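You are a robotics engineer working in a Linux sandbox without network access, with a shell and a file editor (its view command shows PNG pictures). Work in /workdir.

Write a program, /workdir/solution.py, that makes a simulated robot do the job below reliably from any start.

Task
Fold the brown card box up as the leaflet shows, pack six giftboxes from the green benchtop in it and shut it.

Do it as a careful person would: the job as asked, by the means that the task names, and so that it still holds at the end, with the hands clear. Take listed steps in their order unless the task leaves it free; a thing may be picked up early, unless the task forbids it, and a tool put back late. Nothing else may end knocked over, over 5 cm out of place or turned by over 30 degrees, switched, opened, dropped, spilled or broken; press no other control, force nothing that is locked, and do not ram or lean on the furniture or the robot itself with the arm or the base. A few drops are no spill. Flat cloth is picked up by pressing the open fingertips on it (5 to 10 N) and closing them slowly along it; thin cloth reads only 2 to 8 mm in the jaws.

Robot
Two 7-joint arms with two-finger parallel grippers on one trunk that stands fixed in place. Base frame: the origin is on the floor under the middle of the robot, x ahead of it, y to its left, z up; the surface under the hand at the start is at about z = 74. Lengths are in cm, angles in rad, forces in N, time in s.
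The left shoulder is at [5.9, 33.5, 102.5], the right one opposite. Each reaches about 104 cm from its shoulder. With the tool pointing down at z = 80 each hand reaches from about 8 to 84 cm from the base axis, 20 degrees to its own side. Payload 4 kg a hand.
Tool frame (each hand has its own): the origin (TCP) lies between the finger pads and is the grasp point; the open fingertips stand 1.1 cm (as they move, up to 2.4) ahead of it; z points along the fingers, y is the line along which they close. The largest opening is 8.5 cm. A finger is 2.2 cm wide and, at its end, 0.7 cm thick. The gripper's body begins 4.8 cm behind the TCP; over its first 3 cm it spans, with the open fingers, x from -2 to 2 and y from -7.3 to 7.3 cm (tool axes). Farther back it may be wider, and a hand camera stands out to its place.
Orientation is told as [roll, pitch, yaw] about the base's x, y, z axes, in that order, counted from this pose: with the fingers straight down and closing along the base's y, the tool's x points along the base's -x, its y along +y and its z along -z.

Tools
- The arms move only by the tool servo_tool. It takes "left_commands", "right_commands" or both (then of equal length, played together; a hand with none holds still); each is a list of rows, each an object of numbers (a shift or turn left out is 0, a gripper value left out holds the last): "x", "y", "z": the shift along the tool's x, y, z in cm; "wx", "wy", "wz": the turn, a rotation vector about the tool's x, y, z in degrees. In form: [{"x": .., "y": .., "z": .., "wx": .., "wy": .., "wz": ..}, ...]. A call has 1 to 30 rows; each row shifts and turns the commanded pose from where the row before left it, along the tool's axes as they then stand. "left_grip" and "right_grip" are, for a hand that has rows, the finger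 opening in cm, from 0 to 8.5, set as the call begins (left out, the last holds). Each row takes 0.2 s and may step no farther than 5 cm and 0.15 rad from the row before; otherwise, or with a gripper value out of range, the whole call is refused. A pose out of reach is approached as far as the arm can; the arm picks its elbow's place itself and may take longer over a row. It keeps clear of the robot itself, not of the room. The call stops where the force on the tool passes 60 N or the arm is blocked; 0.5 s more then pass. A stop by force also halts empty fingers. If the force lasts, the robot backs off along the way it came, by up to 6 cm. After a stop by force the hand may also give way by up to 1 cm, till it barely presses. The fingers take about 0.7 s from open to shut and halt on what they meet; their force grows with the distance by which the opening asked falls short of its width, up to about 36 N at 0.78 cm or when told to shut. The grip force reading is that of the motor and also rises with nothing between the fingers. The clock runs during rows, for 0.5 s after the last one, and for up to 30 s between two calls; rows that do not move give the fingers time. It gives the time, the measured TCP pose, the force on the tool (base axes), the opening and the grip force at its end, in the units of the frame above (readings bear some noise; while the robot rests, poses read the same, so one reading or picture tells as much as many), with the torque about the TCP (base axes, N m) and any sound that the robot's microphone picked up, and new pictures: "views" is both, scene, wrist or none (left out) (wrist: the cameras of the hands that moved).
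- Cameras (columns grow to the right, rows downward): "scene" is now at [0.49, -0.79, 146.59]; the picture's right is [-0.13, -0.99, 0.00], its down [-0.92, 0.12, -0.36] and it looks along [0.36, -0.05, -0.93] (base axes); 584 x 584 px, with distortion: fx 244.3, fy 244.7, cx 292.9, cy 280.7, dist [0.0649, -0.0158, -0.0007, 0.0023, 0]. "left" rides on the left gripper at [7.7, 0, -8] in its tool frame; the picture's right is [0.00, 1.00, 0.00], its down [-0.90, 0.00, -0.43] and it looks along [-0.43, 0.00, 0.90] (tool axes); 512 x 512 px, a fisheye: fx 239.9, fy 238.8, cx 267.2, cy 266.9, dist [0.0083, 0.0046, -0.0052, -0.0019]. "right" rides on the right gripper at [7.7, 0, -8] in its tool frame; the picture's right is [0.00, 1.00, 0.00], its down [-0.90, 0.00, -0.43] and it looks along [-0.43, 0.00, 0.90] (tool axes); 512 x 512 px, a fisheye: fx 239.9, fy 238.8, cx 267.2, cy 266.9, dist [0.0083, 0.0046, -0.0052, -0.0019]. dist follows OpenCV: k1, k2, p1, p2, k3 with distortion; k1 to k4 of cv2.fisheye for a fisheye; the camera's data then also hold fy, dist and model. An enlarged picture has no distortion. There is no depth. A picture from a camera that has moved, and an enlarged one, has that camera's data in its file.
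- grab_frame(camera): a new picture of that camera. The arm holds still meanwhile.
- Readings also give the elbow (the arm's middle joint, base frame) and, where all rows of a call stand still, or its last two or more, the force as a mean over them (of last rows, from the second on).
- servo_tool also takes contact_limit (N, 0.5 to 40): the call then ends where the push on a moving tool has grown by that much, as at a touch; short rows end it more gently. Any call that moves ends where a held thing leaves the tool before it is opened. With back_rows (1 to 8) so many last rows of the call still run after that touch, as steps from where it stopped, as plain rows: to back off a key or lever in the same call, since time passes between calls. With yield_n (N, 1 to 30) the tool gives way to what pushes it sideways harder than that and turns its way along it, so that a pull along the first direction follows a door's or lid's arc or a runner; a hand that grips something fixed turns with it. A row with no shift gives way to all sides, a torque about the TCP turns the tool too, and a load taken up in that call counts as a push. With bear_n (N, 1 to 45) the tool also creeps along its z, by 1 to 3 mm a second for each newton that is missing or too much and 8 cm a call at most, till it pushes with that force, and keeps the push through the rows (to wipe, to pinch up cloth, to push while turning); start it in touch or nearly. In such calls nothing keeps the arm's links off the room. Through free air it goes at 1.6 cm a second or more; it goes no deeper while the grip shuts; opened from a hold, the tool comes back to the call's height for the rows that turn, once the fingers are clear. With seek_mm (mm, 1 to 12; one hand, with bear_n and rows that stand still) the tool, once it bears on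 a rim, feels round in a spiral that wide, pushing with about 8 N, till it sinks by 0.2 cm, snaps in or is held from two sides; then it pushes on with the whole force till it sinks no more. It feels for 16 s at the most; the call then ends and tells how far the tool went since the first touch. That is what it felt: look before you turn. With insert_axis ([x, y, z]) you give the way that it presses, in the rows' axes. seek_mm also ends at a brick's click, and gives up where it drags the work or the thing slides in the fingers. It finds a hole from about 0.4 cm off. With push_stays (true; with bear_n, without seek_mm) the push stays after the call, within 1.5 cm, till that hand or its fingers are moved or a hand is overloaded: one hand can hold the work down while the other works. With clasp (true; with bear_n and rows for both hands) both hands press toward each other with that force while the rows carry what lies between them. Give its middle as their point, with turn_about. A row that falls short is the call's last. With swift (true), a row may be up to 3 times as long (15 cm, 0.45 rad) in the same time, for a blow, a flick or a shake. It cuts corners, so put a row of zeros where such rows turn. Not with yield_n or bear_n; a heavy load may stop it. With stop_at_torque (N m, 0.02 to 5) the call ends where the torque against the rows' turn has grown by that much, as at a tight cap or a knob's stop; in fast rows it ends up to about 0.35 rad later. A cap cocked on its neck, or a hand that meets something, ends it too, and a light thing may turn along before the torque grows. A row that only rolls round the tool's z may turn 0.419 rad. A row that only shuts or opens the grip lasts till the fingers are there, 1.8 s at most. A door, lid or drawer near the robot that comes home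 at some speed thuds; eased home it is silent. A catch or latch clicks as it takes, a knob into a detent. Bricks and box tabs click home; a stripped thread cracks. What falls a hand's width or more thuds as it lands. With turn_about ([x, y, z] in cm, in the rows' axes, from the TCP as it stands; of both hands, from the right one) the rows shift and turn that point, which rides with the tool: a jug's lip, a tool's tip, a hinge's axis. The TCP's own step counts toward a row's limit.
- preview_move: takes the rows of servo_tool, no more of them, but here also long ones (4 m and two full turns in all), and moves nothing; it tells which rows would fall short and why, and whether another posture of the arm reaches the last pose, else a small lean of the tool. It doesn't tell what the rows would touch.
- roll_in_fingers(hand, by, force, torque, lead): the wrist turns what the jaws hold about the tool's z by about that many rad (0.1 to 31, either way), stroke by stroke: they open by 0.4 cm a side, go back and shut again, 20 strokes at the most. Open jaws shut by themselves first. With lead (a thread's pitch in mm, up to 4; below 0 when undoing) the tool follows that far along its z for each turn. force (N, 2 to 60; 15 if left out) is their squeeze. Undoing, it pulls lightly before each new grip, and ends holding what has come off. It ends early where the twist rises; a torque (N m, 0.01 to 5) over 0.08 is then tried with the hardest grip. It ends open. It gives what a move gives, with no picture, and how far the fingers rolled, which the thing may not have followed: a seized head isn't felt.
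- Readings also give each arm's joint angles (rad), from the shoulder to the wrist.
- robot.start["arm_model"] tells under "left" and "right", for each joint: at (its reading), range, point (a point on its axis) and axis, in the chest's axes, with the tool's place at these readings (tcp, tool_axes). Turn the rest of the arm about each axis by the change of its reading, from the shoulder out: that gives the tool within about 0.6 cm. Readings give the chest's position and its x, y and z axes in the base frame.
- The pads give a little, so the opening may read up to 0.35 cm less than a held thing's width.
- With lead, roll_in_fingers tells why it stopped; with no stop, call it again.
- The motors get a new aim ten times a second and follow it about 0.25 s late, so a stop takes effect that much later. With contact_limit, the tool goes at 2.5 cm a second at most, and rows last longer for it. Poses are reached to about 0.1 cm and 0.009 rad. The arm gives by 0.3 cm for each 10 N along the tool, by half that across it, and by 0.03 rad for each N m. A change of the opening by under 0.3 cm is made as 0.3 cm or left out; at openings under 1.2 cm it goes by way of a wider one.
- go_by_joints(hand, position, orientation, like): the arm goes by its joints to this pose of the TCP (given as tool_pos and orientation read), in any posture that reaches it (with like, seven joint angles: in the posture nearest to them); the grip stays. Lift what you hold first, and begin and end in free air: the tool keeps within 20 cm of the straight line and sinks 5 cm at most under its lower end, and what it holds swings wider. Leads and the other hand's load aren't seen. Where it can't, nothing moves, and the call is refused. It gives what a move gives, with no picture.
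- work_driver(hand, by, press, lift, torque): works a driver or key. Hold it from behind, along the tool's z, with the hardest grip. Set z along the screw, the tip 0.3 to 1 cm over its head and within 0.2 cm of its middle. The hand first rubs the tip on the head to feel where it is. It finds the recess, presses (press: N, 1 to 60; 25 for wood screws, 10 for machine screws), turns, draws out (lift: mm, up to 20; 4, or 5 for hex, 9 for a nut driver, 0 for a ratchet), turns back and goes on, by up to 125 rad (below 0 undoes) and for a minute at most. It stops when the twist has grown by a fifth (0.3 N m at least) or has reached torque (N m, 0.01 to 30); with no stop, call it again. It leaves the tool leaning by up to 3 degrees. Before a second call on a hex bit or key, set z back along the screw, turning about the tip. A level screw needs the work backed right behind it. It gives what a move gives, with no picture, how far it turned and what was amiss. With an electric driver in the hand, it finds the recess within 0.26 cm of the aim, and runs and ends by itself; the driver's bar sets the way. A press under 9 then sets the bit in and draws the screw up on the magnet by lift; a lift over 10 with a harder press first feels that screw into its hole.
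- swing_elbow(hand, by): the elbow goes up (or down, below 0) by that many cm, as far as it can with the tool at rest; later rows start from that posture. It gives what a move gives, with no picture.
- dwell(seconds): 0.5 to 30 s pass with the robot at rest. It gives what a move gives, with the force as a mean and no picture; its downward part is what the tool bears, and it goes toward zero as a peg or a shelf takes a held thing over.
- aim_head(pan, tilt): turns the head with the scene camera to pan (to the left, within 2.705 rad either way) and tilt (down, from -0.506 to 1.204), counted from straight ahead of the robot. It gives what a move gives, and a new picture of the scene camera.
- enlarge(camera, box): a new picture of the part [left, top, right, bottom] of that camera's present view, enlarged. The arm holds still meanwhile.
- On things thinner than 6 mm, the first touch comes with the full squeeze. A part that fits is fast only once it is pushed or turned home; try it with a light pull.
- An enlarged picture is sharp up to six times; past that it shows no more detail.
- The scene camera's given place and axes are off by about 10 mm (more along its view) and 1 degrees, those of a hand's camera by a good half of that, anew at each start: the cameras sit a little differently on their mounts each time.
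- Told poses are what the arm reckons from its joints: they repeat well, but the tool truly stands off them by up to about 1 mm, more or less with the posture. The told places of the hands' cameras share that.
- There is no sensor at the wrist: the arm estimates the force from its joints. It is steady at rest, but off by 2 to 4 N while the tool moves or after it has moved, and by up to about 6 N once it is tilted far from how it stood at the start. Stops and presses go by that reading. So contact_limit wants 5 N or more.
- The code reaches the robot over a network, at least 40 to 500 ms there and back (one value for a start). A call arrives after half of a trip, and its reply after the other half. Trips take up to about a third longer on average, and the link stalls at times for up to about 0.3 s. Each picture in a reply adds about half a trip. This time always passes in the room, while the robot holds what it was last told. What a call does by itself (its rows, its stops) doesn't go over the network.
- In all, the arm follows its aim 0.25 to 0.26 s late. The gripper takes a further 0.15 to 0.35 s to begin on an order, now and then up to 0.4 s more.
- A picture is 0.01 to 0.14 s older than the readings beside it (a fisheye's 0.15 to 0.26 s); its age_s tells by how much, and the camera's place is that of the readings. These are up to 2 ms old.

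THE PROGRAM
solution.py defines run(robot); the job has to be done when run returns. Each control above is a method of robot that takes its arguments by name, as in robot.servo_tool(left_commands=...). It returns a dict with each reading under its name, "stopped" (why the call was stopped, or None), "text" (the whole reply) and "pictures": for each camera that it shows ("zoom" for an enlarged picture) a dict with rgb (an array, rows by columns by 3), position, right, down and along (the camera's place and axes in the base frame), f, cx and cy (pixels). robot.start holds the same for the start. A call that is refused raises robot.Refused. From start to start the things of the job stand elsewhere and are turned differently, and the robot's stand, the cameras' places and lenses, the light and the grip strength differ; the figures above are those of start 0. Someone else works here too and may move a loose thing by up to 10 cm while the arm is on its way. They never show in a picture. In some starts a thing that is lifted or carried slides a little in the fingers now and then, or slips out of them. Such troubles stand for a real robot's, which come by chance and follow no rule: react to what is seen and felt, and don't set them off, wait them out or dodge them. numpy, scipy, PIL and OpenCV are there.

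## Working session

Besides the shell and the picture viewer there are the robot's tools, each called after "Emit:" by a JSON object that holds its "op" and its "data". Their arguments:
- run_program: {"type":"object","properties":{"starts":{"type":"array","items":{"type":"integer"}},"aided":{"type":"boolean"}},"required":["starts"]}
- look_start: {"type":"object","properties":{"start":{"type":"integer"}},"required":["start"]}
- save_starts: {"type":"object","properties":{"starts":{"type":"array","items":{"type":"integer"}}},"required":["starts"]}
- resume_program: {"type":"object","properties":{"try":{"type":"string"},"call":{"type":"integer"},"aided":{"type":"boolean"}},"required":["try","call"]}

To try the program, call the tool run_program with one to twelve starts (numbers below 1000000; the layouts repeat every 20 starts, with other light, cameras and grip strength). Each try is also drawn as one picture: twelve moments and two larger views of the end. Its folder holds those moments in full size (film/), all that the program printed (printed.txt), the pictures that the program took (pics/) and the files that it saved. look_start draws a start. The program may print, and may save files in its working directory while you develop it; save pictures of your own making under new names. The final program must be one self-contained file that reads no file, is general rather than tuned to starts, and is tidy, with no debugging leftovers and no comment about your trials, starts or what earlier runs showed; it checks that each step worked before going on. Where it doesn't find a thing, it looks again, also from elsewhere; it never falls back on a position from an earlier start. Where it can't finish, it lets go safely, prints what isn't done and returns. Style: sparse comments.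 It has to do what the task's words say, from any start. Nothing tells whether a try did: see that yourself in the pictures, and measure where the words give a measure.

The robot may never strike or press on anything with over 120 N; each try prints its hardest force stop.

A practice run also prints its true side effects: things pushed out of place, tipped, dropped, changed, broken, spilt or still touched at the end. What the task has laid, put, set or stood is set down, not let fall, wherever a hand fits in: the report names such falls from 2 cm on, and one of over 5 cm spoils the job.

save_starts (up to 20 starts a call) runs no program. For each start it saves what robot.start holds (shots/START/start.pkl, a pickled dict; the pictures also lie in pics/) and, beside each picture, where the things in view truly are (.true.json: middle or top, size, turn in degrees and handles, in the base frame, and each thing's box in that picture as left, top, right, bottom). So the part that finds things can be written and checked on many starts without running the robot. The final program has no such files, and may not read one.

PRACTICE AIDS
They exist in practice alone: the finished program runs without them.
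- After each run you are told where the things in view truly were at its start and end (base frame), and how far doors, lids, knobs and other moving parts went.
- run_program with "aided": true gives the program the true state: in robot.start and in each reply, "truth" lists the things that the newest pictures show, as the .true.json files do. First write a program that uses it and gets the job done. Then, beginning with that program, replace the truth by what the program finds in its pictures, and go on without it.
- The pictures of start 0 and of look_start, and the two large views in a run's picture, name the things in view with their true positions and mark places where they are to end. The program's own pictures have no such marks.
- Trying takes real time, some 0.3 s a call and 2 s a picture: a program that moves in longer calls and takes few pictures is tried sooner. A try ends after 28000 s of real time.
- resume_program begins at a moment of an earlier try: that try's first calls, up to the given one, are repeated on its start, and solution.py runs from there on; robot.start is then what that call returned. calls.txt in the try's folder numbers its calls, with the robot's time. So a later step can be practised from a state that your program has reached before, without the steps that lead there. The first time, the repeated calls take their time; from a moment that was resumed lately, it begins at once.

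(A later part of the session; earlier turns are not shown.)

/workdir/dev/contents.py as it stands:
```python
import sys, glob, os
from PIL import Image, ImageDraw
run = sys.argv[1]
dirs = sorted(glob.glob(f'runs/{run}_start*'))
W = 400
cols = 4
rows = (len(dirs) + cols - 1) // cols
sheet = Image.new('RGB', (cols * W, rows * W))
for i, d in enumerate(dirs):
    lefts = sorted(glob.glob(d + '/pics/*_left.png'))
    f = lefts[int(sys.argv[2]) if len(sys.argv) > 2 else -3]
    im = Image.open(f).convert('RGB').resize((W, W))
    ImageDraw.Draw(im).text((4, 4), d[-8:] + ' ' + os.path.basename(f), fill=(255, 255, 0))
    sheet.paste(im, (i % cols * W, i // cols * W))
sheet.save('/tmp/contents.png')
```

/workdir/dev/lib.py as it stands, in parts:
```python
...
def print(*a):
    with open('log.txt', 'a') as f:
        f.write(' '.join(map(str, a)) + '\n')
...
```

Emit:
{"op": "run_program", "data": {"starts": [410,411,412,413,414,415,416,417,418,419]}}

```text
start 410: the program ran to its end; ended at 726 s after 384 calls; force stops 0; side effects: none; picture: runs/087_start410/film.png
truly, at the start (base frame, cm): brown card box middle [35.6, -7.8, 74.1], turned -80.0 degrees; giftbox middle [55.7, 16.6, 74.8], turned -110.0 degrees; brown card box inside top [35.8, -7.8, 74.3], turned -80.0 degrees; giftbox middle [36.1, 17.5, 74.8], turned -108.0 degrees; giftbox middle [46.0, -29.6, 74.8], turned -122.0 degrees; giftbox middle [24.4, 9.0, 74.8], turned -95.0 degrees; giftbox middle [37.5, -28.8, 74.8], turned -106.0 degrees; giftbox middle [29.2, -29.6, 74.8], turned -102.0 degrees; yellow earring card middle [42.7, -48.4, 77.5], turned -90.0 degrees; yellow earring card middle [48.5, -48.4, 77.5], turned -90.0 degrees; brown card box left back ear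 middle [42.3, 5.7, 74.1], turned to 0.0 degrees (shut 90.0, open 0.0); green earring card middle [36.9, -48.4, 77.5], turned -90.0 degrees; brown card box left lid wing middle [51.3, 6.4, 74.1], turned to 0.0 degrees (shut 90.0, open 0.0); brown card box right side middle [37.8, -19.7, 74.1], turned to 0.0 degrees (shut 90.0, open 0.0); brown card box right back ear middle [46.7, -18.0, 74.1], turned to 0.0 degrees (shut 90.0, open 0.0); brown card box left side middle [33.4, 4.1, 74.1], turned to 0.0 degrees (shut 90.0, open 0.0)
truly, at the end (base frame, cm): brown card box middle [35.4, -8.0, 74.1], turned -80.0 degrees; brown card box inside top [35.5, -8.0, 74.3], turned -80.0 degrees; brown card box right lid wing middle [37.5, -17.4, 76.3], turned to 94.1 degrees (shut 90.0, open 0.0); brown card box right side middle [37.1, -18.0, 76.1], turned to 89.8 degrees (shut 90.0, open 0.0); brown card box left lid wing middle [34.2, 1.5, 76.3], turned to 95.1 degrees (shut 90.0, open 0.0); brown card box left side middle [33.6, 2.0, 76.1], turned to 89.7 degrees (shut 90.0, open 0.0); brown card box lid middle [36.1, -7.9, 77.8], turned to 95.2 degrees (shut 90.0, open 0.0); brown card box back wall middle [42.5, -6.8, 76.1], turned to 86.9 degrees (shut 90.0, open 0.0); brown card box wall top middle [28.6, -9.2, 78.0], turned to 94.6 degrees (shut 90.0, open 0.0); brown card box lid flap middle [29.4, -9.1, 76.0], turned to 84.1 degrees (shut 90.0, open 0.0); brown card box inner wall middle [29.0, -9.2, 76.1], turned to 84.4 degrees (shut 90.0, open 0.0); brown card box front wall middle [28.3, -9.3, 76.1], turned to 89.3 degrees (shut 90.0, open 0.0); yellow earring card middle [42.7, -48.4, 77.5], turned -90.0 degrees; green earring card middle [36.9, -48.4, 77.5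], turned -90.0 degrees; yellow earring card middle [48.5, -48.4, 77.5], turned -90.0 degrees; green earring card middle [42.7, -55.0, 77.5], turned -90.0 degrees
truly, parts that move: brown card box left back ear turns from 90 (shut) to 0 (open) degrees: 0 at the start, -46.6 to 150.8 on the way, 89.3 at the end; brown card box left lid wing turns from 90 (shut) to 0 (open) degrees: 0 at the start, 0 to 160 on the way, 95.1 at the end; brown card box right side turns from 90 (shut) to 0 (open) degrees: 0 at the start, 0 to 151.2 on the way, 89.8 at the end; brown card box right back ear turns from 90 (shut) to 0 (open) degrees: 0 at the start, -48 to 153.1 on the way, 89.3 at the end; brown card box left side turns from 90 (shut) to 0 (open) degrees: 0 at the start, 0 to 150.9 on the way, 89.7 at the end; brown card box right lid wing turns from 90 (shut) to 0 (open) degrees: 0 at the start, 0 to 158.4 on the way, 94.1 at the end; brown card box back wall turns from 90 (shut) to 0 (open) degrees: -0 at the start, -0.5 to 90.6 on the way, 86.9 at the end; brown card box lid turns from 90 (shut) to 0 (open) degrees: 0 at the start, -0.6 to 95.3 on the way, 95.2 at the end

start 411: the program ran to its end; ended at 790 s after 382 calls; force stops 0; side effects: none; picture: runs/087_start411/film.png
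truly, at the start (base frame, cm): brown card box middle [49.0, -8.2, 74.1], turned -79.0 degrees; giftbox middle [59.6, 14.0, 74.8], turned -95.0 degrees; brown card box inside top [49.2, -8.2, 74.3], turned -79.0 degrees; giftbox middle [58.4, -27.6, 74.8], turned -72.0 degrees; giftbox middle [49.3, -27.9, 74.8], turned -76.0 degrees; giftbox middle [42.1, -34.5, 74.8], turned -120.0 degrees; giftbox middle [53.1, 15.0, 74.8], turned -95.0 degrees; giftbox middle [44.2, 15.4, 74.8], turned -99.0 degrees; green earring card middle [51.8, -53.4, 77.5], turned -90.0 degrees; yellow earring card middle [57.6, -53.4, 77.5], turned -90.0 degrees; brown card box right side middle [51.4, -20.1, 74.1], turned to 0.0 degrees (shut 90.0, open 0.0); brown card box right front ear middle [42.3, -21.9, 74.1], turned to 0.0 degrees (shut 90.0, open 0.0); yellow earring card middle [63.4, -53.4, 77.5], turned -90.0 degrees; brown card box left side middle [46.6, 3.6, 74.1], turned to 0.0 degrees (shut 90.0, open 0.0); brown card box right back ear middle [60.2, -18.3, 74.1], turned to 0.0 degrees (shut 90.0, open 0.0); red earring card middle [51.8, -60.0, 77.5], turned -90.0 degrees
truly, at the end (base frame, cm): brown card box inside top [44.6, -9.2, 74.3], turned -78.0 degrees; brown card box right lid wing middle [46.9, -18.6, 76.3], turned to 92.8 degrees (shut 90.0, open 0.0); brown card box right side middle [46.5, -19.2, 76.1], turned to 89.9 degrees (shut 90.0, open 0.0); brown card box left lid wing middle [43.0, 0.2, 76.3], turned to 94.7 degrees (shut 90.0, open 0.0); brown card box left side middle [42.4, 0.7, 76.1], turned to 90.0 degrees (shut 90.0, open 0.0); brown card box lid middle [45.1, -9.1, 77.8], turned to 95.5 degrees (shut 90.0, open 0.0); brown card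 box back wall middle [51.6, -7.8, 76.1], turned to 87.0 degrees (shut 90.0, open 0.0); brown card box wall top middle [37.7, -10.6, 78.1], turned to 89.6 degrees (shut 90.0, open 0.0); brown card box lid flap middle [38.5, -10.5, 75.9], turned to 83.8 degrees (shut 90.0, open 0.0); brown card box inner wall middle [38.1, -10.6, 76.1], turned to 89.4 degrees (shut 90.0, open 0.0); brown card box front wall middle [37.4, -10.7, 76.1], turned to 89.2 degrees (shut 90.0, open 0.0); green earring card middle [51.8, -53.4, 77.5], turned -90.0 degrees; yellow earring card middle [57.6, -53.4, 77.5], turned -90.0 degrees; yellow earring card middle [63.4, -53.4, 77.5], turned -90.0 degrees; red earring card middle [51.8, -60.0, 77.5], turned -90.0 degrees; green earring card middle [57.6, -60.0, 77.5], turned -90.0 degrees
truly, parts that move: brown card box right side turns from 90 (shut) to 0 (open) degrees: 0 at the start, 0 to 146.4 on the way, 89.9 at the end; brown card box right front ear turns from 90 (shut) to 0 (open) degrees: 0 at the start, -27.9 to 153.3 on the way, 89.5 at the end; brown card box left side turns from 90 (shut) to 0 (open) degrees: 0 at the start, 0 to 151.1 on the way, 90 at the end; brown card box right back ear turns from 90 (shut) to 0 (open) degrees: 0 at the start, -27.9 to 150.6 on the way, 89.3 at the end; brown card box inner wall turns from 90 (shut) to 0 (open) degrees: -0 at the start, -0 to 108.5 on the way, 89.4 at the end; brown card box wall top turns from 90 (shut) to 0 (open) degrees: -0 at the start, -0 to 98.5 on the way, 89.6 at the end; brown card box front wall turns from 90 (shut) to 0 (open) degrees: -0 at the start, -0 to 90.7 on the way, 89.2 at the end; brown card box left front ear turns from 90 (shut) to 0 (open) degrees: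 0 at the start, -47.5 to 154.5 on the way, 89.5 at the end

start 412: the program ran to its end; ended at 861 s after 380 calls; force stops 0; side effects: none; picture: runs/087_start412/film.png
truly, at the start (base frame, cm): brown card box middle [50.3, 2.7, 74.1], turned -105.0 degrees; giftbox middle [45.9, 27.0, 74.8], turned -107.0 degrees; brown card box inside top [50.5, 2.6, 74.3], turned -105.0 degrees; giftbox middle [56.3, -20.9, 74.8], turned -85.0 degrees; giftbox middle [54.2, 21.8, 74.8], turned -96.0 degrees; giftbox middle [47.2, -25.0, 74.8], turned -77.0 degrees; giftbox middle [67.4, 23.8, 74.8], turned -66.0 degrees; giftbox middle [38.9, -20.5, 74.8], turned -58.0 degrees; brown card box left side middle [53.5, 14.4, 74.1], turned to 0.0 degrees (shut 90.0, open 0.0); brown card box left front ear middle [44.6, 16.8, 74.1], turned to 0.0 degrees (shut 90.0, open 0.0); brown card box right back ear middle [55.9, -11.4, 74.1], turned to 0.0 degrees (shut 90.0, open 0.0); brown card box right side middle [47.2, -9.0, 74.1], turned to 0.0 degrees (shut 90.0, open 0.0); brown card box left back ear middle [62.3, 12.0, 74.1], turned to 0.0 degrees (shut 90.0, open 0.0); brown card box right lid wing middle [64.7, -12.8, 74.1], turned to 0.0 degrees (shut 90.0, open 0.0); brown card box front wall middle [41.5, 5.1, 74.1], turned to -0.0 degrees (shut 90.0, open 0.0); brown card box wall top middle [39.3, 5.7, 74.1], turned to -0.0 degrees (shut 90.0, open 0.0)
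truly, at the end (base frame, cm): brown card box inside top [46.1, 3.8, 74.3], turned -105.0 degrees; brown card box right lid wing middle [43.9, -5.5, 76.4], turned to 94.5 degrees (shut 90.0, open 0.0); brown card box right side middle [43.3, -6.0, 76.1], turned to 89.7 degrees (shut 90.0, open 0.0); brown card box left lid wing middle [48.9, 13.0, 76.4], turned to 94.9 degrees (shut 90.0, open 0.0); brown card box left side middle [48.5, 13.7, 76.1], turned to 90.4 degrees (shut 90.0, open 0.0); brown card box lid middle [46.6, 3.7, 77.8], turned to 94.9 degrees (shut 90.0, open 0.0); brown card box back wall middle [52.9, 2.0, 76.1], turned to 86.9 degrees (shut 90.0, open 0.0); brown card box wall top middle [39.3, 5.6, 78.1], turned to 89.6 degrees (shut 90.0, open 0.0); brown card box lid flap middle [40.1, 5.4, 76.1], turned to 84.5 degrees (shut 90.0, open 0.0); brown card box inner wall middle [39.7, 5.5, 76.1], turned to 89.4 degrees (shut 90.0, open 0.0); brown card box front wall middle [39.0, 5.7, 76.1], turned to 89.2 degrees (shut 90.0, open 0.0); green earring card middle [51.8, -43.4, 77.5], turned -90.0 degrees; yellow earring card middle [57.6, -43.4, 77.5], turned -90.0 degrees; yellow earring card middle [63.4, -43.4, 77.5], turned -90.0 degrees; red earring card middle [51.8, -50.0, 77.5], turned -90.0 degrees; green earring card middle [57.6, -50.0, 77.5], turned -90.0 degrees
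truly, parts that move: brown card box left side turns from 90 (shut) to 0 (open) degrees: 0 at the start, 0 to 146.5 on the way, 90.4 at the end; brown card box left front ear turns from 90 (shut) to 0 (open) degrees: 0 at the start, -28.3 to 150.4 on the way, 89.5 at the end; brown card box right back ear turns from 90 (shut) to 0 (open) degrees: 0 at the start, -43.2 to 152.6 on the way, 89.3 at the end; brown card box right side turns from 90 (shut) to 0 (open) degrees: 0 at the start, 0 to 150 on the way, 89.7 at the end; brown card box left back ear turns from 90 (shut) to 0 (open) degrees: 0 at the start, -28.3 to 150.5 on the way, 89.3 at the end; brown card box right lid wing turns from 90 (shut) to 0 (open) degrees: 0 at the start, 0 to 159.2 on the way, 94.5 at the end; brown card box front wall turns from 90 (shut) to 0 (open) degrees: -0 at the start, -0 to 90.7 on the way, 89.2 at the end; brown card box wall top turns from 90 (shut) to 0 (open) degrees: -0 at the start, -0 to 98.5 on the way, 89.6 at the end

start 413: the program ran to its end; ended at 759 s after 378 calls; force stops 0; side effects: none; picture: runs/087_start413/film.png
truly, at the start (base frame, cm): brown card box middle [37.5, 0.0, 74.1], turned -84.0 degrees; giftbox middle [57.5, -19.9, 74.8], turned -57.0 degrees; brown card box inside top [37.6, 0.0, 74.3], turned -84.0 degrees; giftbox middle [38.2, -20.3, 74.8], turned -106.0 degrees; giftbox middle [38.2, 26.0, 74.8], turned -91.0 degrees; giftbox middle [28.1, -23.2, 74.8], turned -69.0 degrees; giftbox middle [47.7, 24.6, 74.8], turned -79.0 degrees; giftbox middle [30.2, 24.2, 74.8], turned -126.0 degrees; brown card box left lid wing middle [54.1, 13.1, 74.1], turned to 0.0 degrees (shut 90.0, open 0.0); brown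 card box right back ear middle [47.8, -11.0, 74.1], turned to 0.0 degrees (shut 90.0, open 0.0); brown card box left back ear middle [45.1, 13.0, 74.1], turned to 0.0 degrees (shut 90.0, open 0.0); brown card box right lid wing middle [56.6, -9.1, 74.1], turned to 0.0 degrees (shut 90.0, open 0.0); brown card box right side middle [38.8, -12.1, 74.1], turned to 0.0 degrees (shut 90.0, open 0.0); yellow earring card middle [48.4, -43.4, 77.5], turned -90.0 degrees; brown card box left side middle [36.1, 12.0, 74.1], turned to 0.0 degrees (shut 90.0, open 0.0); yellow earring card middle [42.6, -43.4, 77.5], turned -90.0 degrees
truly, at the end (base frame, cm): brown card box inside top [36.6, 0.3, 74.3], turned -84.0 degrees; brown card box right lid wing middle [37.9, -9.1, 76.6], turned to 95.9 degrees (shut 90.0, open 0.0); brown card box right side middle [37.5, -9.8, 76.1], turned to 90.0 degrees (shut 90.0, open 0.0); brown card box left lid wing middle [35.9, 9.9, 76.6], turned to 95.6 degrees (shut 90.0, open 0.0); brown card box left side middle [35.4, 10.4, 76.1], turned to 89.9 degrees (shut 90.0, open 0.0); brown card box lid middle [37.2, 0.4, 78.1], turned to 92.9 degrees (shut 90.0, open 0.0); brown card box back wall middle [43.7, 1.1, 76.1], turned to 86.7 degrees (shut 90.0, open 0.0); brown card box wall top middle [29.7, -0.4, 78.1], turned to 80.7 degrees (shut 90.0, open 0.0); brown card box lid flap middle [30.5, -0.3, 76.6], turned to 86.3 degrees (shut 90.0, open 0.0); brown card box inner wall middle [30.0, -0.3, 76.3], turned to 98.1 degrees (shut 90.0, open 0.0); brown card box front wall middle [29.3, -0.4, 76.1], turned to 89.3 degrees (shut 90.0, open 0.0); yellow earring card middle [42.6, -43.4, 77.5], turned -90.0 degrees; green earring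 card middle [36.8, -43.4, 77.5], turned -90.0 degrees; yellow earring card middle [48.4, -43.4, 77.5], turned -90.0 degrees; green earring card middle [42.6, -50.0, 77.5], turned -90.0 degrees; leaflet middle [77.7, -1.5, 87.3], turned -91.0 degrees
truly, parts that move: brown card box left lid wing turns from 90 (shut) to 0 (open) degrees: 0 at the start, 0 to 160.7 on the way, 95.6 at the end; brown card box right back ear turns from 90 (shut) to 0 (open) degrees: 0 at the start, -50.6 to 152.2 on the way, 89.3 at the end; brown card box left back ear turns from 90 (shut) to 0 (open) degrees: 0 at the start, -49 to 155.5 on the way, 89.3 at the end; brown card box right lid wing turns from 90 (shut) to 0 (open) degrees: 0 at the start, 0 to 162.2 on the way, 95.9 at the end; brown card box right side turns from 90 (shut) to 0 (open) degrees: 0 at the start, 0 to 152 on the way, 90 at the end; brown card box left side turns from 90 (shut) to 0 (open) degrees: 0 at the start, 0 to 151.5 on the way, 89.9 at the end; brown card box back wall turns from 90 (shut) to 0 (open) degrees: -0 at the start, -0.5 to 90.6 on the way, 86.7 at the end; brown card box lid turns from 90 (shut) to 0 (open) degrees: 0 at the start, -0.7 to 92.9 on the way, 92.9 at the end

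start 414: the program ran to its end; ended at 758 s after 381 calls; force stops 0; side effects: none; picture: runs/087_start414/film.png
truly, at the start (base frame, cm): brown card box middle [53.5, 8.0, 74.1], turned -99.0 degrees; giftbox middle [42.2, -9.6, 74.8], turned -98.0 degrees; brown card box inside top [53.7, 8.0, 74.3], turned -99.0 degrees; giftbox middle [46.6, 27.7, 74.8], turned -105.0 degrees; giftbox middle [64.0, -12.4, 74.8], turned -109.0 degrees; giftbox middle [60.9, 26.4, 74.8], turned -105.0 degrees; giftbox middle [54.0, -13.1, 74.8], turned -102.0 degrees; giftbox middle [41.9, 35.6, 74.8], turned -126.0 degrees; brown card box left front ear middle [46.2, 21.4, 74.1], turned to 0.0 degrees (shut 90.0, open 0.0); brown card box left side middle [55.4, 20.0, 74.1], turned to 0.0 degrees (shut 90.0, open 0.0); green earring card middle [51.8, -33.4, 77.5], turned -90.0 degrees; yellow earring card middle [57.6, -33.4, 77.5], turned -90.0 degrees; brown card box right side middle [51.6, -4.0, 74.1], turned to 0.0 degrees (shut 90.0, open 0.0); brown card box right back ear middle [60.6, -5.3, 74.1], turned to 0.0 degrees (shut 90.0, open 0.0); yellow earring card middle [63.4, -33.4, 77.5], turned -90.0 degrees; brown card box front wall middle [44.5, 9.4, 74.1], turned to -0.0 degrees (shut 90.0, open 0.0)
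truly, at the end (base frame, cm): brown card box inside top [45.8, 9.0, 74.3], turned -97.0 degrees; brown card box left lid wing middle [47.4, 18.5, 76.4], turned to 93.4 degrees (shut 90.0, open 0.0); brown card box left side middle [47.0, 19.1, 76.1], turned to 89.7 degrees (shut 90.0, open 0.0); brown card box right lid wing middle [44.9, -0.5, 76.4], turned to 94.6 degrees (shut 90.0, open 0.0); brown card box right side middle [44.3, -1.0, 76.1], turned to 89.8 degrees (shut 90.0, open 0.0); brown card box lid middle [46.3, 8.9, 77.8], turned to 94.9 degrees (shut 90.0, open 0.0); brown card box back wall middle [52.9, 8.1, 76.1], turned to 86.9 degrees (shut 90.0, open 0.0); brown card box wall top middle [38.8, 9.9, 78.0], turned to 91.3 degrees (shut 90.0, open 0.0); brown card box lid flap middle [39.7, 9.8, 76.1], turned to 84.4 degrees (shut 90.0, open 0.0); brown card box inner wall middle [39.2, 9.9, 76.1], turned to 87.7 degrees (shut 90.0, open 0.0); brown card box front wall middle [38.5, 10.0, 76.1], turned to 89.2 degrees (shut 90.0, open 0.0); green earring card middle [51.8, -33.4, 77.5], turned -90.0 degrees; yellow earring card middle [57.6, -33.4, 77.5], turned -90.0 degrees; yellow earring card middle [63.4, -33.4, 77.5], turned -90.0 degrees; red earring card middle [51.8, -40.0, 77.5], turned -90.0 degrees; green earring card middle [57.6, -40.0, 77.5], turned -90.0 degrees
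truly, parts that move: brown card box left front ear turns from 90 (shut) to 0 (open) degrees: 0 at the start, -32.8 to 153.8 on the way, 89.5 at the end; brown card box left side turns from 90 (shut) to 0 (open) degrees: 0 at the start, 0 to 147.5 on the way, 89.7 at the end; brown card box right side turns from 90 (shut) to 0 (open) degrees: 0 at the start, 0 to 147.3 on the way, 89.8 at the end; brown card box right back ear turns from 90 (shut) to 0 (open) degrees: 0 at the start, -32 to 152 on the way, 89.3 at the end; brown card box front wall turns from 90 (shut) to 0 (open) degrees: -0 at the start, -0 to 90.7 on the way, 89.2 at the end; brown card box left back ear turns from 90 (shut) to 0 (open) degrees: 0 at the start, -32.7 to 152.9 on the way, 89.3 at the end; brown card box left lid wing turns from 90 (shut) to 0 (open) degrees: 0 at the start, 0 to 157.1 on the way, 93.4 at the end; brown card box right lid wing turns from 90 (shut) to 0 (open) degrees: 0 at the start, 0 to 159.1 on the way, 94.6 at the end

start 415: the program ran to its end; ended at 751 s after 381 calls; force stops 0; side effects: none; picture: runs/087_start415/film.png
truly, at the start (base frame, cm): brown card box middle [51.0, 4.5, 74.1], turned -110.0 degrees; giftbox middle [45.8, -15.8, 74.8], turned -88.0 degrees; brown card box inside top [51.1, 4.5, 74.3], turned -110.0 degrees; giftbox middle [68.4, 20.9, 74.8], turned -93.0 degrees; giftbox middle [41.1, 27.9, 74.8], turned -83.0 degrees; giftbox middle [54.7, -20.5, 74.8], turned -79.0 degrees; giftbox middle [61.9, -18.5, 74.8], turned -101.0 degrees; giftbox middle [48.7, 27.0, 74.8], turned -81.0 degrees; brown card box right back ear middle [55.4, -9.9, 74.1], turned to 0.0 degrees (shut 90.0, open 0.0);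 brown card box right side middle [46.9, -6.9, 74.1], turned to 0.0 degrees (shut 90.0, open 0.0); brown card box right lid wing middle [64.1, -12.0, 74.1], turned to 0.0 degrees (shut 90.0, open 0.0); green earring card middle [51.8, -38.4, 77.5], turned -90.0 degrees; yellow earring card middle [57.6, -38.4, 77.5], turned -90.0 degrees; brown card box right front ear middle [38.2, -3.7, 74.1], turned to 0.0 degrees (shut 90.0, open 0.0); yellow earring card middle [63.4, -38.4, 77.5], turned -90.0 degrees; brown card box back wall middle [59.6, 1.5, 74.1], turned to -0.0 degrees (shut 90.0, open 0.0)
truly, at the end (base frame, cm): brown card box inside top [46.5, 5.4, 74.3], turned -108.0 degrees; brown card box right lid wing middle [43.8, -3.8, 76.4], turned to 93.3 degrees (shut 90.0, open 0.0); brown card box right side middle [43.1, -4.2, 76.1], turned to 89.8 degrees (shut 90.0, open 0.0); brown card box left lid wing middle [49.9, 14.4, 76.4], turned to 94.7 degrees (shut 90.0, open 0.0); brown card box left side middle [49.6, 15.1, 76.1], turned to 90.2 degrees (shut 90.0, open 0.0); brown card box lid middle [47.0, 5.2, 77.9], turned to 94.7 degrees (shut 90.0, open 0.0); brown card box back wall middle [53.2, 3.2, 76.1], turned to 86.9 degrees (shut 90.0, open 0.0); brown card box wall top middle [39.9, 7.6, 78.1], turned to 81.4 degrees (shut 90.0, open 0.0); brown card box lid flap middle [40.6, 7.4, 76.1], turned to 84.7 degrees (shut 90.0, open 0.0); brown card box inner wall middle [40.2, 7.5, 76.2], turned to 97.5 degrees (shut 90.0, open 0.0); brown card box front wall middle [39.5, 7.7, 76.1], turned to 89.3 degrees (shut 90.0, open 0.0); green earring card middle [51.8, -38.4, 77.5], turned -90.0 degrees; yellow earring card middle [57.6, -38.4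, 77.5], turned -90.0 degrees; yellow earring card middle [63.4, -38.4, 77.5], turned -90.0 degrees; red earring card middle [51.8, -45.0, 77.5], turned -90.0 degrees; green earring card middle [57.6, -45.0, 77.5], turned -90.0 degrees
truly, parts that move: brown card box right back ear turns from 90 (shut) to 0 (open) degrees: 0 at the start, -27.9 to 152 on the way, 89.3 at the end; brown card box right side turns from 90 (shut) to 0 (open) degrees: 0 at the start, 0 to 146.4 on the way, 89.8 at the end; brown card box right lid wing turns from 90 (shut) to 0 (open) degrees: 0 at the start, 0 to 157.6 on the way, 93.3 at the end; brown card box right front ear turns from 90 (shut) to 0 (open) degrees: 0 at the start, -27.9 to 154.9 on the way, 89.5 at the end; brown card box back wall turns from 90 (shut) to 0 (open) degrees: -0 at the start, -0.5 to 90.6 on the way, 86.9 at the end; brown card box left back ear turns from 90 (shut) to 0 (open) degrees: 0 at the start, -30.9 to 149.9 on the way, 89.3 at the end; brown card box left side turns from 90 (shut) to 0 (open) degrees: 0 at the start, 0 to 147.1 on the way, 90.2 at the end; brown card box left lid wing turns from 90 (shut) to 0 (open) degrees: 0 at the start, 0 to 159.9 on the way, 94.7 at the end

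start 416: the program ran to its end; ended at 794 s after 385 calls; force stops 0; side effects: none; picture: runs/087_start416/film.png
truly, at the start (base frame, cm): brown card box middle [38.1, 6.0, 74.1], turned -101.0 degrees; giftbox middle [28.3, -11.8, 74.8], turned -94.0 degrees; brown card box inside top [38.3, 5.9, 74.3], turned -101.0 degrees; giftbox middle [46.2, -16.3, 74.8], turned -72.0 degrees; giftbox middle [26.5, 32.0, 74.8], turned -82.0 degrees; giftbox middle [34.8, 29.2, 74.8], turned -80.0 degrees; giftbox middle [37.0, -14.2, 74.8], turned -82.0 degrees; giftbox middle [40.4, 35.7, 74.8], turned -106.0 degrees; brown card box right back ear middle [44.8, -7.6, 74.1], turned to 0.0 degrees (shut 90.0, open 0.0); brown card box right lid wing middle [53.7, -8.3, 74.1], turned to 0.0 degrees (shut 90.0, open 0.0); brown card box right side middle [35.9, -5.9, 74.1], turned to 0.0 degrees (shut 90.0, open 0.0); brown card box left side middle [40.3, 17.9, 74.1], turned to 0.0 degrees (shut 90.0, open 0.0); brown card box left back ear middle [49.2, 16.2, 74.1], turned to 0.0 degrees (shut 90.0, open 0.0); brown card box back wall middle [47.1, 4.3, 74.1], turned to -0.0 degrees (shut 90.0, open 0.0); brown card box left front ear middle [31.2, 19.5, 74.1], turned to 0.0 degrees (shut 90.0, open 0.0); brown card box lid middle [55.5, 2.7, 74.1], turned to 0.0 degrees (shut 90.0, open 0.0)
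truly, at the end (base frame, cm): brown card box middle [37.4, 6.6, 74.1], turned -101.0 degrees; brown card box inside top [37.6, 6.6, 74.3], turned -101.0 degrees; brown card box left lid wing middle [39.7, 15.9, 76.4], turned to 94.3 degrees (shut 90.0, open 0.0); brown card box left side middle [39.4, 16.6, 76.1], turned to 90.2 degrees (shut 90.0, open 0.0); brown card box right lid wing middle [36.1, -2.9, 76.4], turned to 94.8 degrees (shut 90.0, open 0.0); brown card box right side middle [35.5, -3.4, 76.1], turned to 89.7 degrees (shut 90.0, open 0.0); brown card box lid middle [38.1, 6.5, 77.9], turned to 94.4 degrees (shut 90.0, open 0.0); brown card box back wall middle [44.5, 5.2, 76.1], turned to 86.9 degrees (shut 90.0, open 0.0); brown card box wall top middle [30.7, 7.9, 78.0], turned to 93.8 degrees (shut 90.0, open 0.0); brown card box lid flap middle [31.5, 7.8, 76.2], turned to 84.9 degrees (shut 90.0, open 0.0); brown card box inner wall middle [31.1, 7.8, 76.1], turned to 85.2 degrees (shut 90.0, open 0.0); brown card box front wall middle [30.4, 8.0, 76.1], turned to 89.2 degrees (shut 90.0, open 0.0); green earring card middle [36.8, -33.4, 77.5], turned -90.0 degrees; yellow earring card middle [42.6, -33.4, 77.5], turned -90.0 degrees; yellow earring card middle [48.4, -33.4, 77.5], turned -90.0 degrees; red earring card middle [36.8, -40.0, 77.5], turned -90.0 degrees
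truly, parts that move: brown card box right back ear turns from 90 (shut) to 0 (open) degrees: 0 at the start, -49.2 to 151.1 on the way, 89.3 at the end; brown card box right lid wing turns from 90 (shut) to 0 (open) degrees: 0 at the start, 0 to 159.9 on the way, 94.8 at the end; brown card box right side turns from 90 (shut) to 0 (open) degrees: 0 at the start, 0 to 151.6 on the way, 89.7 at the end; brown card box left side turns from 90 (shut) to 0 (open) degrees: 0 at the start, 0 to 149.9 on the way, 90.2 at the end; brown card box left back ear turns from 90 (shut) to 0 (open) degrees: 0 at the start, -42.7 to 153.2 on the way, 89.3 at the end; brown card box back wall turns from 90 (shut) to 0 (open) degrees: -0 at the start, -0.6 to 90.6 on the way, 86.9 at the end; brown card box left front ear turns from 90 (shut) to 0 (open) degrees: 0 at the start, -42.8 to 155.1 on the way, 89.5 at the end; brown card box lid turns from 90 (shut) to 0 (open) degrees: 0 at the start, -0.6 to 94.5 on the way, 94.4 at the end

start 417: the program ran to its end; ended at 784 s after 386 calls; force stops 0; side effects: none; picture: runs/087_start417/film.png
truly, at the start (base frame, cm): brown card box middle [38.5, 0.0, 74.1], turned -100.0 degrees; giftbox middle [25.5, -17.4, 74.8], turned -93.0 degrees; brown card box inside top [38.7, 0.0, 74.3], turned -100.0 degrees; giftbox middle [33.0, 20.2, 74.8], turned -71.0 degrees; giftbox middle [36.3, -23.7, 74.8], turned -76.0 degrees; giftbox middle [53.0, -20.1, 74.8], turned -112.0 degrees; giftbox middle [58.6, 15.6, 74.8], turned -103.0 degrees; giftbox middle [24.3, 18.4, 74.8], turned -115.0 degrees; brown card box left back ear middle [49.5, 10.4, 74.1], turned to 0.0 degrees (shut 90.0, open 0.0); brown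 card box left side middle [40.6, 12.0, 74.1], turned to 0.0 degrees (shut 90.0, open 0.0); brown card box left lid wing middle [58.1, 7.9, 74.1], turned to 0.0 degrees (shut 90.0, open 0.0); brown card box back wall middle [47.5, -1.5, 74.1], turned to -0.0 degrees (shut 90.0, open 0.0); brown card box left front ear middle [31.5, 13.5, 74.1], turned to 0.0 degrees (shut 90.0, open 0.0); brown card box right back ear middle [45.3, -13.4, 74.1], turned to 0.0 degrees (shut 90.0, open 0.0); brown card box right lid wing middle [54.3, -14.0, 74.1], turned to 0.0 degrees (shut 90.0, open 0.0); yellow earring card middle [48.5, -43.4, 77.5], turned -90.0 degrees
truly, at the end (base frame, cm): brown card box inside top [38.2, 0.5, 74.3], turned -100.0 degrees; brown card box left lid wing middle [40.1, 9.9, 76.4], turned to 93.1 degrees (shut 90.0, open 0.0); brown card box left side middle [39.7, 10.5, 76.1], turned to 89.7 degrees (shut 90.0, open 0.0); brown card box right lid wing middle [36.9, -9.0, 76.4], turned to 95.0 degrees (shut 90.0, open 0.0); brown card box right side middle [36.3, -9.5, 76.1], turned to 90.3 degrees (shut 90.0, open 0.0); brown card box lid middle [38.7, 0.4, 77.8], turned to 94.9 degrees (shut 90.0, open 0.0); brown card box back wall middle [45.2, -0.7, 76.1], turned to 86.9 degrees (shut 90.0, open 0.0); brown card box wall top middle [31.3, 1.6, 78.0], turned to 94.6 degrees (shut 90.0, open 0.0); brown card box lid flap middle [32.1, 1.5, 76.1], turned to 84.4 degrees (shut 90.0, open 0.0); brown card box inner wall middle [31.6, 1.6, 76.1], turned to 84.3 degrees (shut 90.0, open 0.0); brown card box front wall middle [30.9, 1.7, 76.1], turned to 89.3 degrees (shut 90.0, open 0.0); green earring card middle [36.9, -43.4, 77.5], turned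 -90.0 degrees; yellow earring card middle [42.7, -43.4, 77.5], turned -90.0 degrees; yellow earring card middle [48.5, -43.4, 77.5], turned -90.0 degrees; red earring card middle [36.9, -50.0, 77.5], turned -90.0 degrees; green earring card middle [42.7, -50.0, 77.5], turned -90.0 degrees
truly, parts that move: brown card box left back ear turns from 90 (shut) to 0 (open) degrees: 0 at the start, -47.3 to 152.3 on the way, 89.3 at the end; brown card box left side turns from 90 (shut) to 0 (open) degrees: 0 at the start, 0 to 151.1 on the way, 89.7 at the end; brown card box left lid wing turns from 90 (shut) to 0 (open) degrees: 0 at the start, 0 to 156.7 on the way, 93.1 at the end; brown card box back wall turns from 90 (shut) to 0 (open) degrees: -0 at the start, -0.5 to 90.6 on the way, 86.9 at the end; brown card box left front ear turns from 90 (shut) to 0 (open) degrees: 0 at the start, -47.3 to 153.1 on the way, 89.5 at the end; brown card box right back ear turns from 90 (shut) to 0 (open) degrees: 0 at the start, -54.6 to 152.7 on the way, 89.3 at the end; brown card box right lid wing turns from 90 (shut) to 0 (open) degrees: 0 at the start, 0 to 159.7 on the way, 95 at the end; brown card box right side turns from 90 (shut) to 0 (open) degrees: 0 at the start, 0 to 153.1 on the way, 90.3 at the end

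start 418: the program ran to its end; ended at 747 s after 385 calls; force stops 0; side effects: none; picture: runs/087_start418/film.png
truly, at the start (base frame, cm): brown card box middle [47.1, -13.2, 74.1], turned -63.0 degrees; giftbox middle [44.7, 9.9, 74.8], turned -57.0 degrees; brown card box inside top [47.2, -13.1, 74.3], turned -63.0 degrees; giftbox middle [68.7, -21.1, 74.8], turned -71.0 degrees; giftbox middle [53.4, 14.2, 74.8], turned -87.0 degrees; giftbox middle [35.4, 4.9, 74.8], turned -74.0 degrees; giftbox middle [44.7, -34.4, 74.8], turned -89.0 degrees; giftbox middle [33.9, -34.0, 74.8], turned -116.0 degrees; green earring card middle [46.8, -53.4, 77.5], turned -90.0 degrees; yellow earring card middle [52.6, -53.4, 77.5], turned -90.0 degrees; brown card box left back ear middle [49.6, 1.7, 74.1], turned to 0.0 degrees (shut 90.0, open 0.0); brown card box left side middle [41.6, -2.4, 74.1], turned to 0.0 degrees (shut 90.0, open 0.0); yellow earring card middle [58.4, -53.4, 77.5], turned -90.0 degrees; brown card box left lid wing middle [58.0, 4.9, 74.1], turned to 0.0 degrees (shut 90.0, open 0.0); red earring card middle [46.8, -60.0, 77.5], turned -90.0 degrees; green earring card middle [52.6, -60.0, 77.5], turned -90.0 degrees
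truly, at the end (base frame, cm): brown card box inside top [42.8, -15.0, 74.3], turned -64.0 degrees; brown card box right lid wing middle [47.3, -23.5, 76.5], turned to 93.7 degrees (shut 90.0, open 0.0); brown card box right side middle [47.1, -24.3, 76.1], turned to 89.6 degrees (shut 90.0, open 0.0); brown card box left lid wing middle [38.9, -6.3, 76.5], turned to 95.0 degrees (shut 90.0, open 0.0); brown card box left side middle [38.2, -6.0, 76.1], turned to 90.5 degrees (shut 90.0, open 0.0); brown card box lid middle [43.3, -14.8, 77.9], turned to 94.3 degrees (shut 90.0, open 0.0); brown card box back wall middle [49.2, -11.9, 76.1], turned to 86.8 degrees (shut 90.0, open 0.0); brown card box wall top middle [36.5, -18.1, 78.1], turned to 90.2 degrees (shut 90.0, open 0.0); brown card box lid flap middle [37.2, -17.8, 76.3], turned to 85.0 degrees (shut 90.0, open 0.0); brown card box inner wall middle [36.8, -18.0, 76.1], turned to 88.7 degrees (shut 90.0, open 0.0); brown card box front wall middle [36.2, -18.3, 76.1], turned to 89.2 degrees (shut 90.0, open 0.0); yellow earring card middle [52.6, -53.4, 77.5], turned -90.0 degrees; yellow earring card middle [58.4, -53.4, 77.5], turned -90.0 degrees; green earring card middle [46.8, -53.4, 77.5], turned -90.0 degrees; green earring card middle [52.6, -60.0, 77.5], turned -90.0 degrees; red earring card middle [58.4, -60.0, 77.5], turned -90.0 degrees
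truly, parts that move: brown card box left back ear turns from 90 (shut) to 0 (open) degrees: 0 at the start, -39 to 153.1 on the way, 89.3 at the end; brown card box left side turns from 90 (shut) to 0 (open) degrees: 0 at the start, 0 to 148.9 on the way, 90.5 at the end; brown card box left lid wing turns from 90 (shut) to 0 (open) degrees: 0 at the start, 0 to 159.9 on the way, 95 at the end; brown card box right front ear turns from 90 (shut) to 0 (open) degrees: 0 at the start, -40.6 to 153.4 on the way, 89.5 at the end; brown card box inner wall turns from 90 (shut) to 0 (open) degrees: 0 at the start, 0 to 108.9 on the way, 88.7 at the end; brown card box wall top turns from 90 (shut) to 0 (open) degrees: -0 at the start, -0 to 98.2 on the way, 90.2 at the end; brown card box front wall turns from 90 (shut) to 0 (open) degrees: -0 at the start, -0 to 90.7 on the way, 89.2 at the end; brown card box right side turns from 90 (shut) to 0 (open) degrees: 0 at the start, 0 to 149.4 on the way, 89.6 at the end

start 419: the program ran to its end; ended at 746 s after 386 calls; force stops 0; side effects: none; picture: runs/087_start419/film.png
truly, at the start (base frame, cm): brown card box middle [35.1, -9.0, 74.1], turned -103.0 degrees; giftbox middle [24.9, 11.6, 74.8], turned -61.0 degrees; brown card box inside top [35.2, -9.1, 74.3], turned -103.0 degrees; giftbox middle [40.9, -28.8, 74.8], turned -102.0 degrees; giftbox middle [33.0, 11.1, 74.8], turned -58.0 degrees; giftbox middle [34.2, -36.1, 74.8], turned -103.0 degrees; giftbox middle [43.6, 10.9, 74.8], turned -55.0 degrees; giftbox middle [26.5, -27.2, 74.8], turned -48.0 degrees; yellow earring card middle [48.5, -53.4, 77.5], turned -90.0 degrees; brown card box left back ear middle [46.5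, 0.8, 74.1], turned to 0.0 degrees (shut 90.0, open 0.0); yellow earring card middle [42.7, -53.4, 77.5], turned -90.0 degrees; brown card box left lid wing middle [55.0, -2.1, 74.1], turned to 0.0 degrees (shut 90.0, open 0.0); green earring card middle [36.9, -53.4, 77.5], turned -90.0 degrees; brown card box left side middle [37.7, 2.8, 74.1], turned to 0.0 degrees (shut 90.0, open 0.0); red earring card middle [48.5, -60.0, 77.5], turned -90.0 degrees; brown card box right lid wing middle [50.2, -23.9, 74.1], turned to 0.0 degrees (shut 90.0, open 0.0)
truly, at the end (base frame, cm): brown card box inside top [34.1, -9.1, 74.3], turned -103.0 degrees; brown card box right lid wing middle [32.4, -18.5, 76.3], turned to 94.6 degrees (shut 90.0, open 0.0); brown card box right side middle [31.7, -18.9, 76.1], turned to 89.8 degrees (shut 90.0, open 0.0); brown card box left lid wing middle [36.6, 0.3, 76.3], turned to 93.4 degrees (shut 90.0, open 0.0); brown card box left side middle [36.2, 0.9, 76.1], turned to 90.0 degrees (shut 90.0, open 0.0); brown card box lid middle [34.6, -9.2, 77.7], turned to 95.8 degrees (shut 90.0, open 0.0); brown card box back wall middle [41.0, -10.6, 76.1], turned to 87.0 degrees (shut 90.0, open 0.0); brown card box wall top middle [27.3, -7.5, 78.0], turned to 92.6 degrees (shut 90.0, open 0.0); brown card box lid flap middle [28.1, -7.7, 75.9], turned to 83.6 degrees (shut 90.0, open 0.0); brown card box inner wall middle [27.6, -7.6, 76.1], turned to 86.4 degrees (shut 90.0, open 0.0); brown card box front wall middle [26.9, -7.4, 76.1], turned to 89.2 degrees (shut 90.0, open 0.0); green earring card middle [36.9, -53.4, 77.5], turned -90.0 degrees; yellow earring card middle [42.7, -53.4, 77.5], turned -90.0 degrees; yellow earring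 card middle [48.5, -53.4, 77.5], turned -90.0 degrees; red earring card middle [36.9, -60.0, 77.5], turned -90.0 degrees; green earring card middle [42.7, -60.0, 77.5], turned -90.0 degrees
truly, parts that move: brown card box left back ear turns from 90 (shut) to 0 (open) degrees: 0 at the start, -41.5 to 151.1 on the way, 89.3 at the end; brown card box left lid wing turns from 90 (shut) to 0 (open) degrees: 0 at the start, 0 to 157.6 on the way, 93.4 at the end; brown card box left side turns from 90 (shut) to 0 (open) degrees: 0 at the start, 0 to 149.6 on the way, 90 at the end; brown card box right lid wing turns from 90 (shut) to 0 (open) degrees: 0 at the start, 0 to 159.8 on the way, 94.6 at the end; brown card box right back ear turns from 90 (shut) to 0 (open) degrees: 0 at the start, -36.3 to 152.3 on the way, 89.3 at the end; brown card box right side turns from 90 (shut) to 0 (open) degrees: 0 at the start, 0 to 148.3 on the way, 89.8 at the end; brown card box back wall turns from 90 (shut) to 0 (open) degrees: -0 at the start, -0.6 to 90.6 on the way, 87 at the end; brown card box right front ear turns from 90 (shut) to 0 (open) degrees: 0 at the start, -36.3 to 151.2 on the way, 89.5 at the end
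```

```bash
cd /workdir && for d in runs/087_start41*; do echo "$d: printed=[$(cat $d/printed.txt | tr '\n' ' ')]"; done; python3 dev/contents.py 087 -4; for d in runs/087_start41*; do python3 - "$d" <<'E'
import sys,os,re
d=sys.argv[1]
n=sorted({int(f.split('_')[0]) for f in os.listdir(d+'/pics') if f.endswith('.png') and ('left' in f or 'right' in f)})
out=[]
for h in ('left','right'):
    n=sorted({int(f.split('_')[0]) for f in os.listdir(d+'/pics') if f.endswith('.png') and h in f})
    out.append(h[0]+': '+' '.join(str(b-a) for a,b in zip(n,n[1:])))
print(d[-3:]); print('   ',out[0]); print('   ',out[1])
E
done
```

```text
runs/087_start410: printed=[]
runs/087_start411: printed=[]
runs/087_start412: printed=[]
runs/087_start413: printed=[]
runs/087_start414: printed=[]
runs/087_start415: printed=[]
runs/087_start416: printed=[]
runs/087_start417: printed=[]
runs/087_start418: printed=[]
runs/087_start419: printed=[]
410
    l: 2 4 3 19 9 19 10 16 8 5 10 9 8 4 10 8 4 12 9 30 4 11 9 16 9 13 4 9 5 12 4 8 6 4 7 7 4 7 6 4 8 6 4 7 7 4 7 6 3 5 26
    r: 3 4 3 19 9 19 10 16 8 5 10 9 8 4 10 8 4 12 9 30 4 11 9 16 9 13 4 9 5 12 4 8 6 4 7 7 4 7 6 4 8 6 4 7 7 4 7 6 3 5 26
411
    l: 5 4 4 18 10 17 9 16 8 5 10 9 7 5 9 8 5 12 8 28 4 11 8 14 8 14 4 8 6 14 4 8 6 4 8 6 4 7 7 4 7 6 4 8 6 4 7 7 3 4 26
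    r: 6 4 4 18 10 17 9 16 8 5 10 9 7 5 9 8 5 12 8 28 4 11 8 14 8 14 4 8 6 14 4 8 6 4 8 6 4 7 7 4 7 6 4 8 6 4 7 7 3 4 26
412
    l: 2 4 4 19 10 17 10 16 8 5 10 9 8 4 10 8 4 12 9 28 4 11 9 14 8 13 5 8 5 12 5 7 6 5 7 6 4 8 6 4 7 7 4 7 6 5 7 6 3 4 29
    r: 3 4 4 19 10 17 10 16 9 4 10 9 8 4 10 8 4 12 9 28 4 11 9 14 8 13 5 8 6 12 4 7 6 5 7 6 4 8 6 4 7 7 4 7 6 5 7 6 3 4 29
413
    l: 2 4 3 19 10 20 9 16 8 5 10 9 7 5 9 8 5 12 9 25 4 11 9 14 8 14 4 8 6 12 4 7 6 4 8 6 4 8 6 4 7 7 4 7 6 4 8 6 3 4 27
    r: 3 4 3 19 10 20 9 16 8 5 10 9 7 5 9 8 5 12 9 25 4 11 9 14 8 14 4 8 6 12 4 7 6 4 8 6 4 8 6 4 7 7 4 7 6 4 8 6 3 4 27
414
    l: 2 4 3 19 10 17 9 17 8 5 10 9 8 4 10 8 4 12 9 29 4 15 8 14 8 13 5 8 5 12 5 7 6 4 8 6 4 7 7 4 7 6 4 8 6 4 7 6 4 4 26
    r: 3 4 3 19 10 17 9 17 8 5 10 9 8 4 10 8 4 12 9 29 4 15 8 14 8 13 5 8 5 12 5 7 6 4 8 6 4 7 7 4 7 6 4 8 6 4 7 6 4 4 26
415
    l: 2 4 3 19 10 17 9 16 9 4 10 9 8 4 10 8 4 12 9 27 4 11 9 14 8 16 4 8 6 12 4 7 7 4 7 6 4 8 6 4 7 7 4 7 6 4 8 6 3 4 29
    r: 3 4 3 19 10 17 9 16 9 4 10 9 8 4 10 8 4 12 9 27 4 11 9 14 8 16 4 8 6 12 4 7 7 4 7 6 4 8 6 4 7 7 4 7 6 4 8 6 3 4 29
416
    l: 2 4 4 18 10 18 9 20 8 5 10 9 7 5 9 8 5 12 9 28 5 11 8 16 9 15 5 8 5 13 4 7 6 4 8 6 4 8 6 4 7 7 4 7 6 4 8 6 3 4 27
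    r: 3 4 4 18 10 18 10 19 8 5 10 9 7 5 9 8 5 12 9 28 5 11 9 15 9 15 5 8 5 13 4 7 6 4 8 6 4 8 6 4 7 7 4 7 6 4 8 6 3 4 27
417
    l: 2 4 3 19 10 17 9 19 8 4 11 9 8 4 10 8 4 12 9 28 4 14 8 14 8 16 4 8 6 12 4 7 6 4 8 6 4 7 7 4 7 6 4 8 6 4 7 7 3 4 28
    r: 3 4 3 19 10 17 9 19 8 5 10 9 8 4 10 8 4 12 9 28 4 14 8 14 8 16 4 8 6 12 4 7 6 4 8 6 4 7 7 4 7 6 4 8 6 4 7 7 3 4 28
418
    l: 5 4 3 19 9 20 10 16 8 5 9 9 7 5 9 8 5 11 9 28 4 12 8 16 8 14 4 8 6 12 4 7 6 4 8 6 4 7 7 4 7 6 4 8 6 4 7 7 3 4 26
    r: 6 4 3 19 9 20 10 16 8 5 9 9 7 5 9 8 5 11 9 28 4 12 8 16 8 14 4 8 6 12 4 7 6 4 8 6 4 7 7 4 7 6 4 8 6 4 7 7 3 4 26
419
    l: 5 4 3 19 9 19 10 16 8 5 9 11 8 4 10 8 4 12 9 27 4 12 8 14 8 13 4 9 5 12 4 8 6 4 8 6 4 7 6 5 7 6 4 8 6 4 7 6 3 5 28
    r: 6 4 3 19 9 19 10 16 8 5 9 11 8 4 10 8 4 12 9 27 4 12 8 14 8 13 5 8 5 12 4 8 6 4 8 6 4 7 7 4 7 6 4 8 6 4 7 6 3 5 28
```

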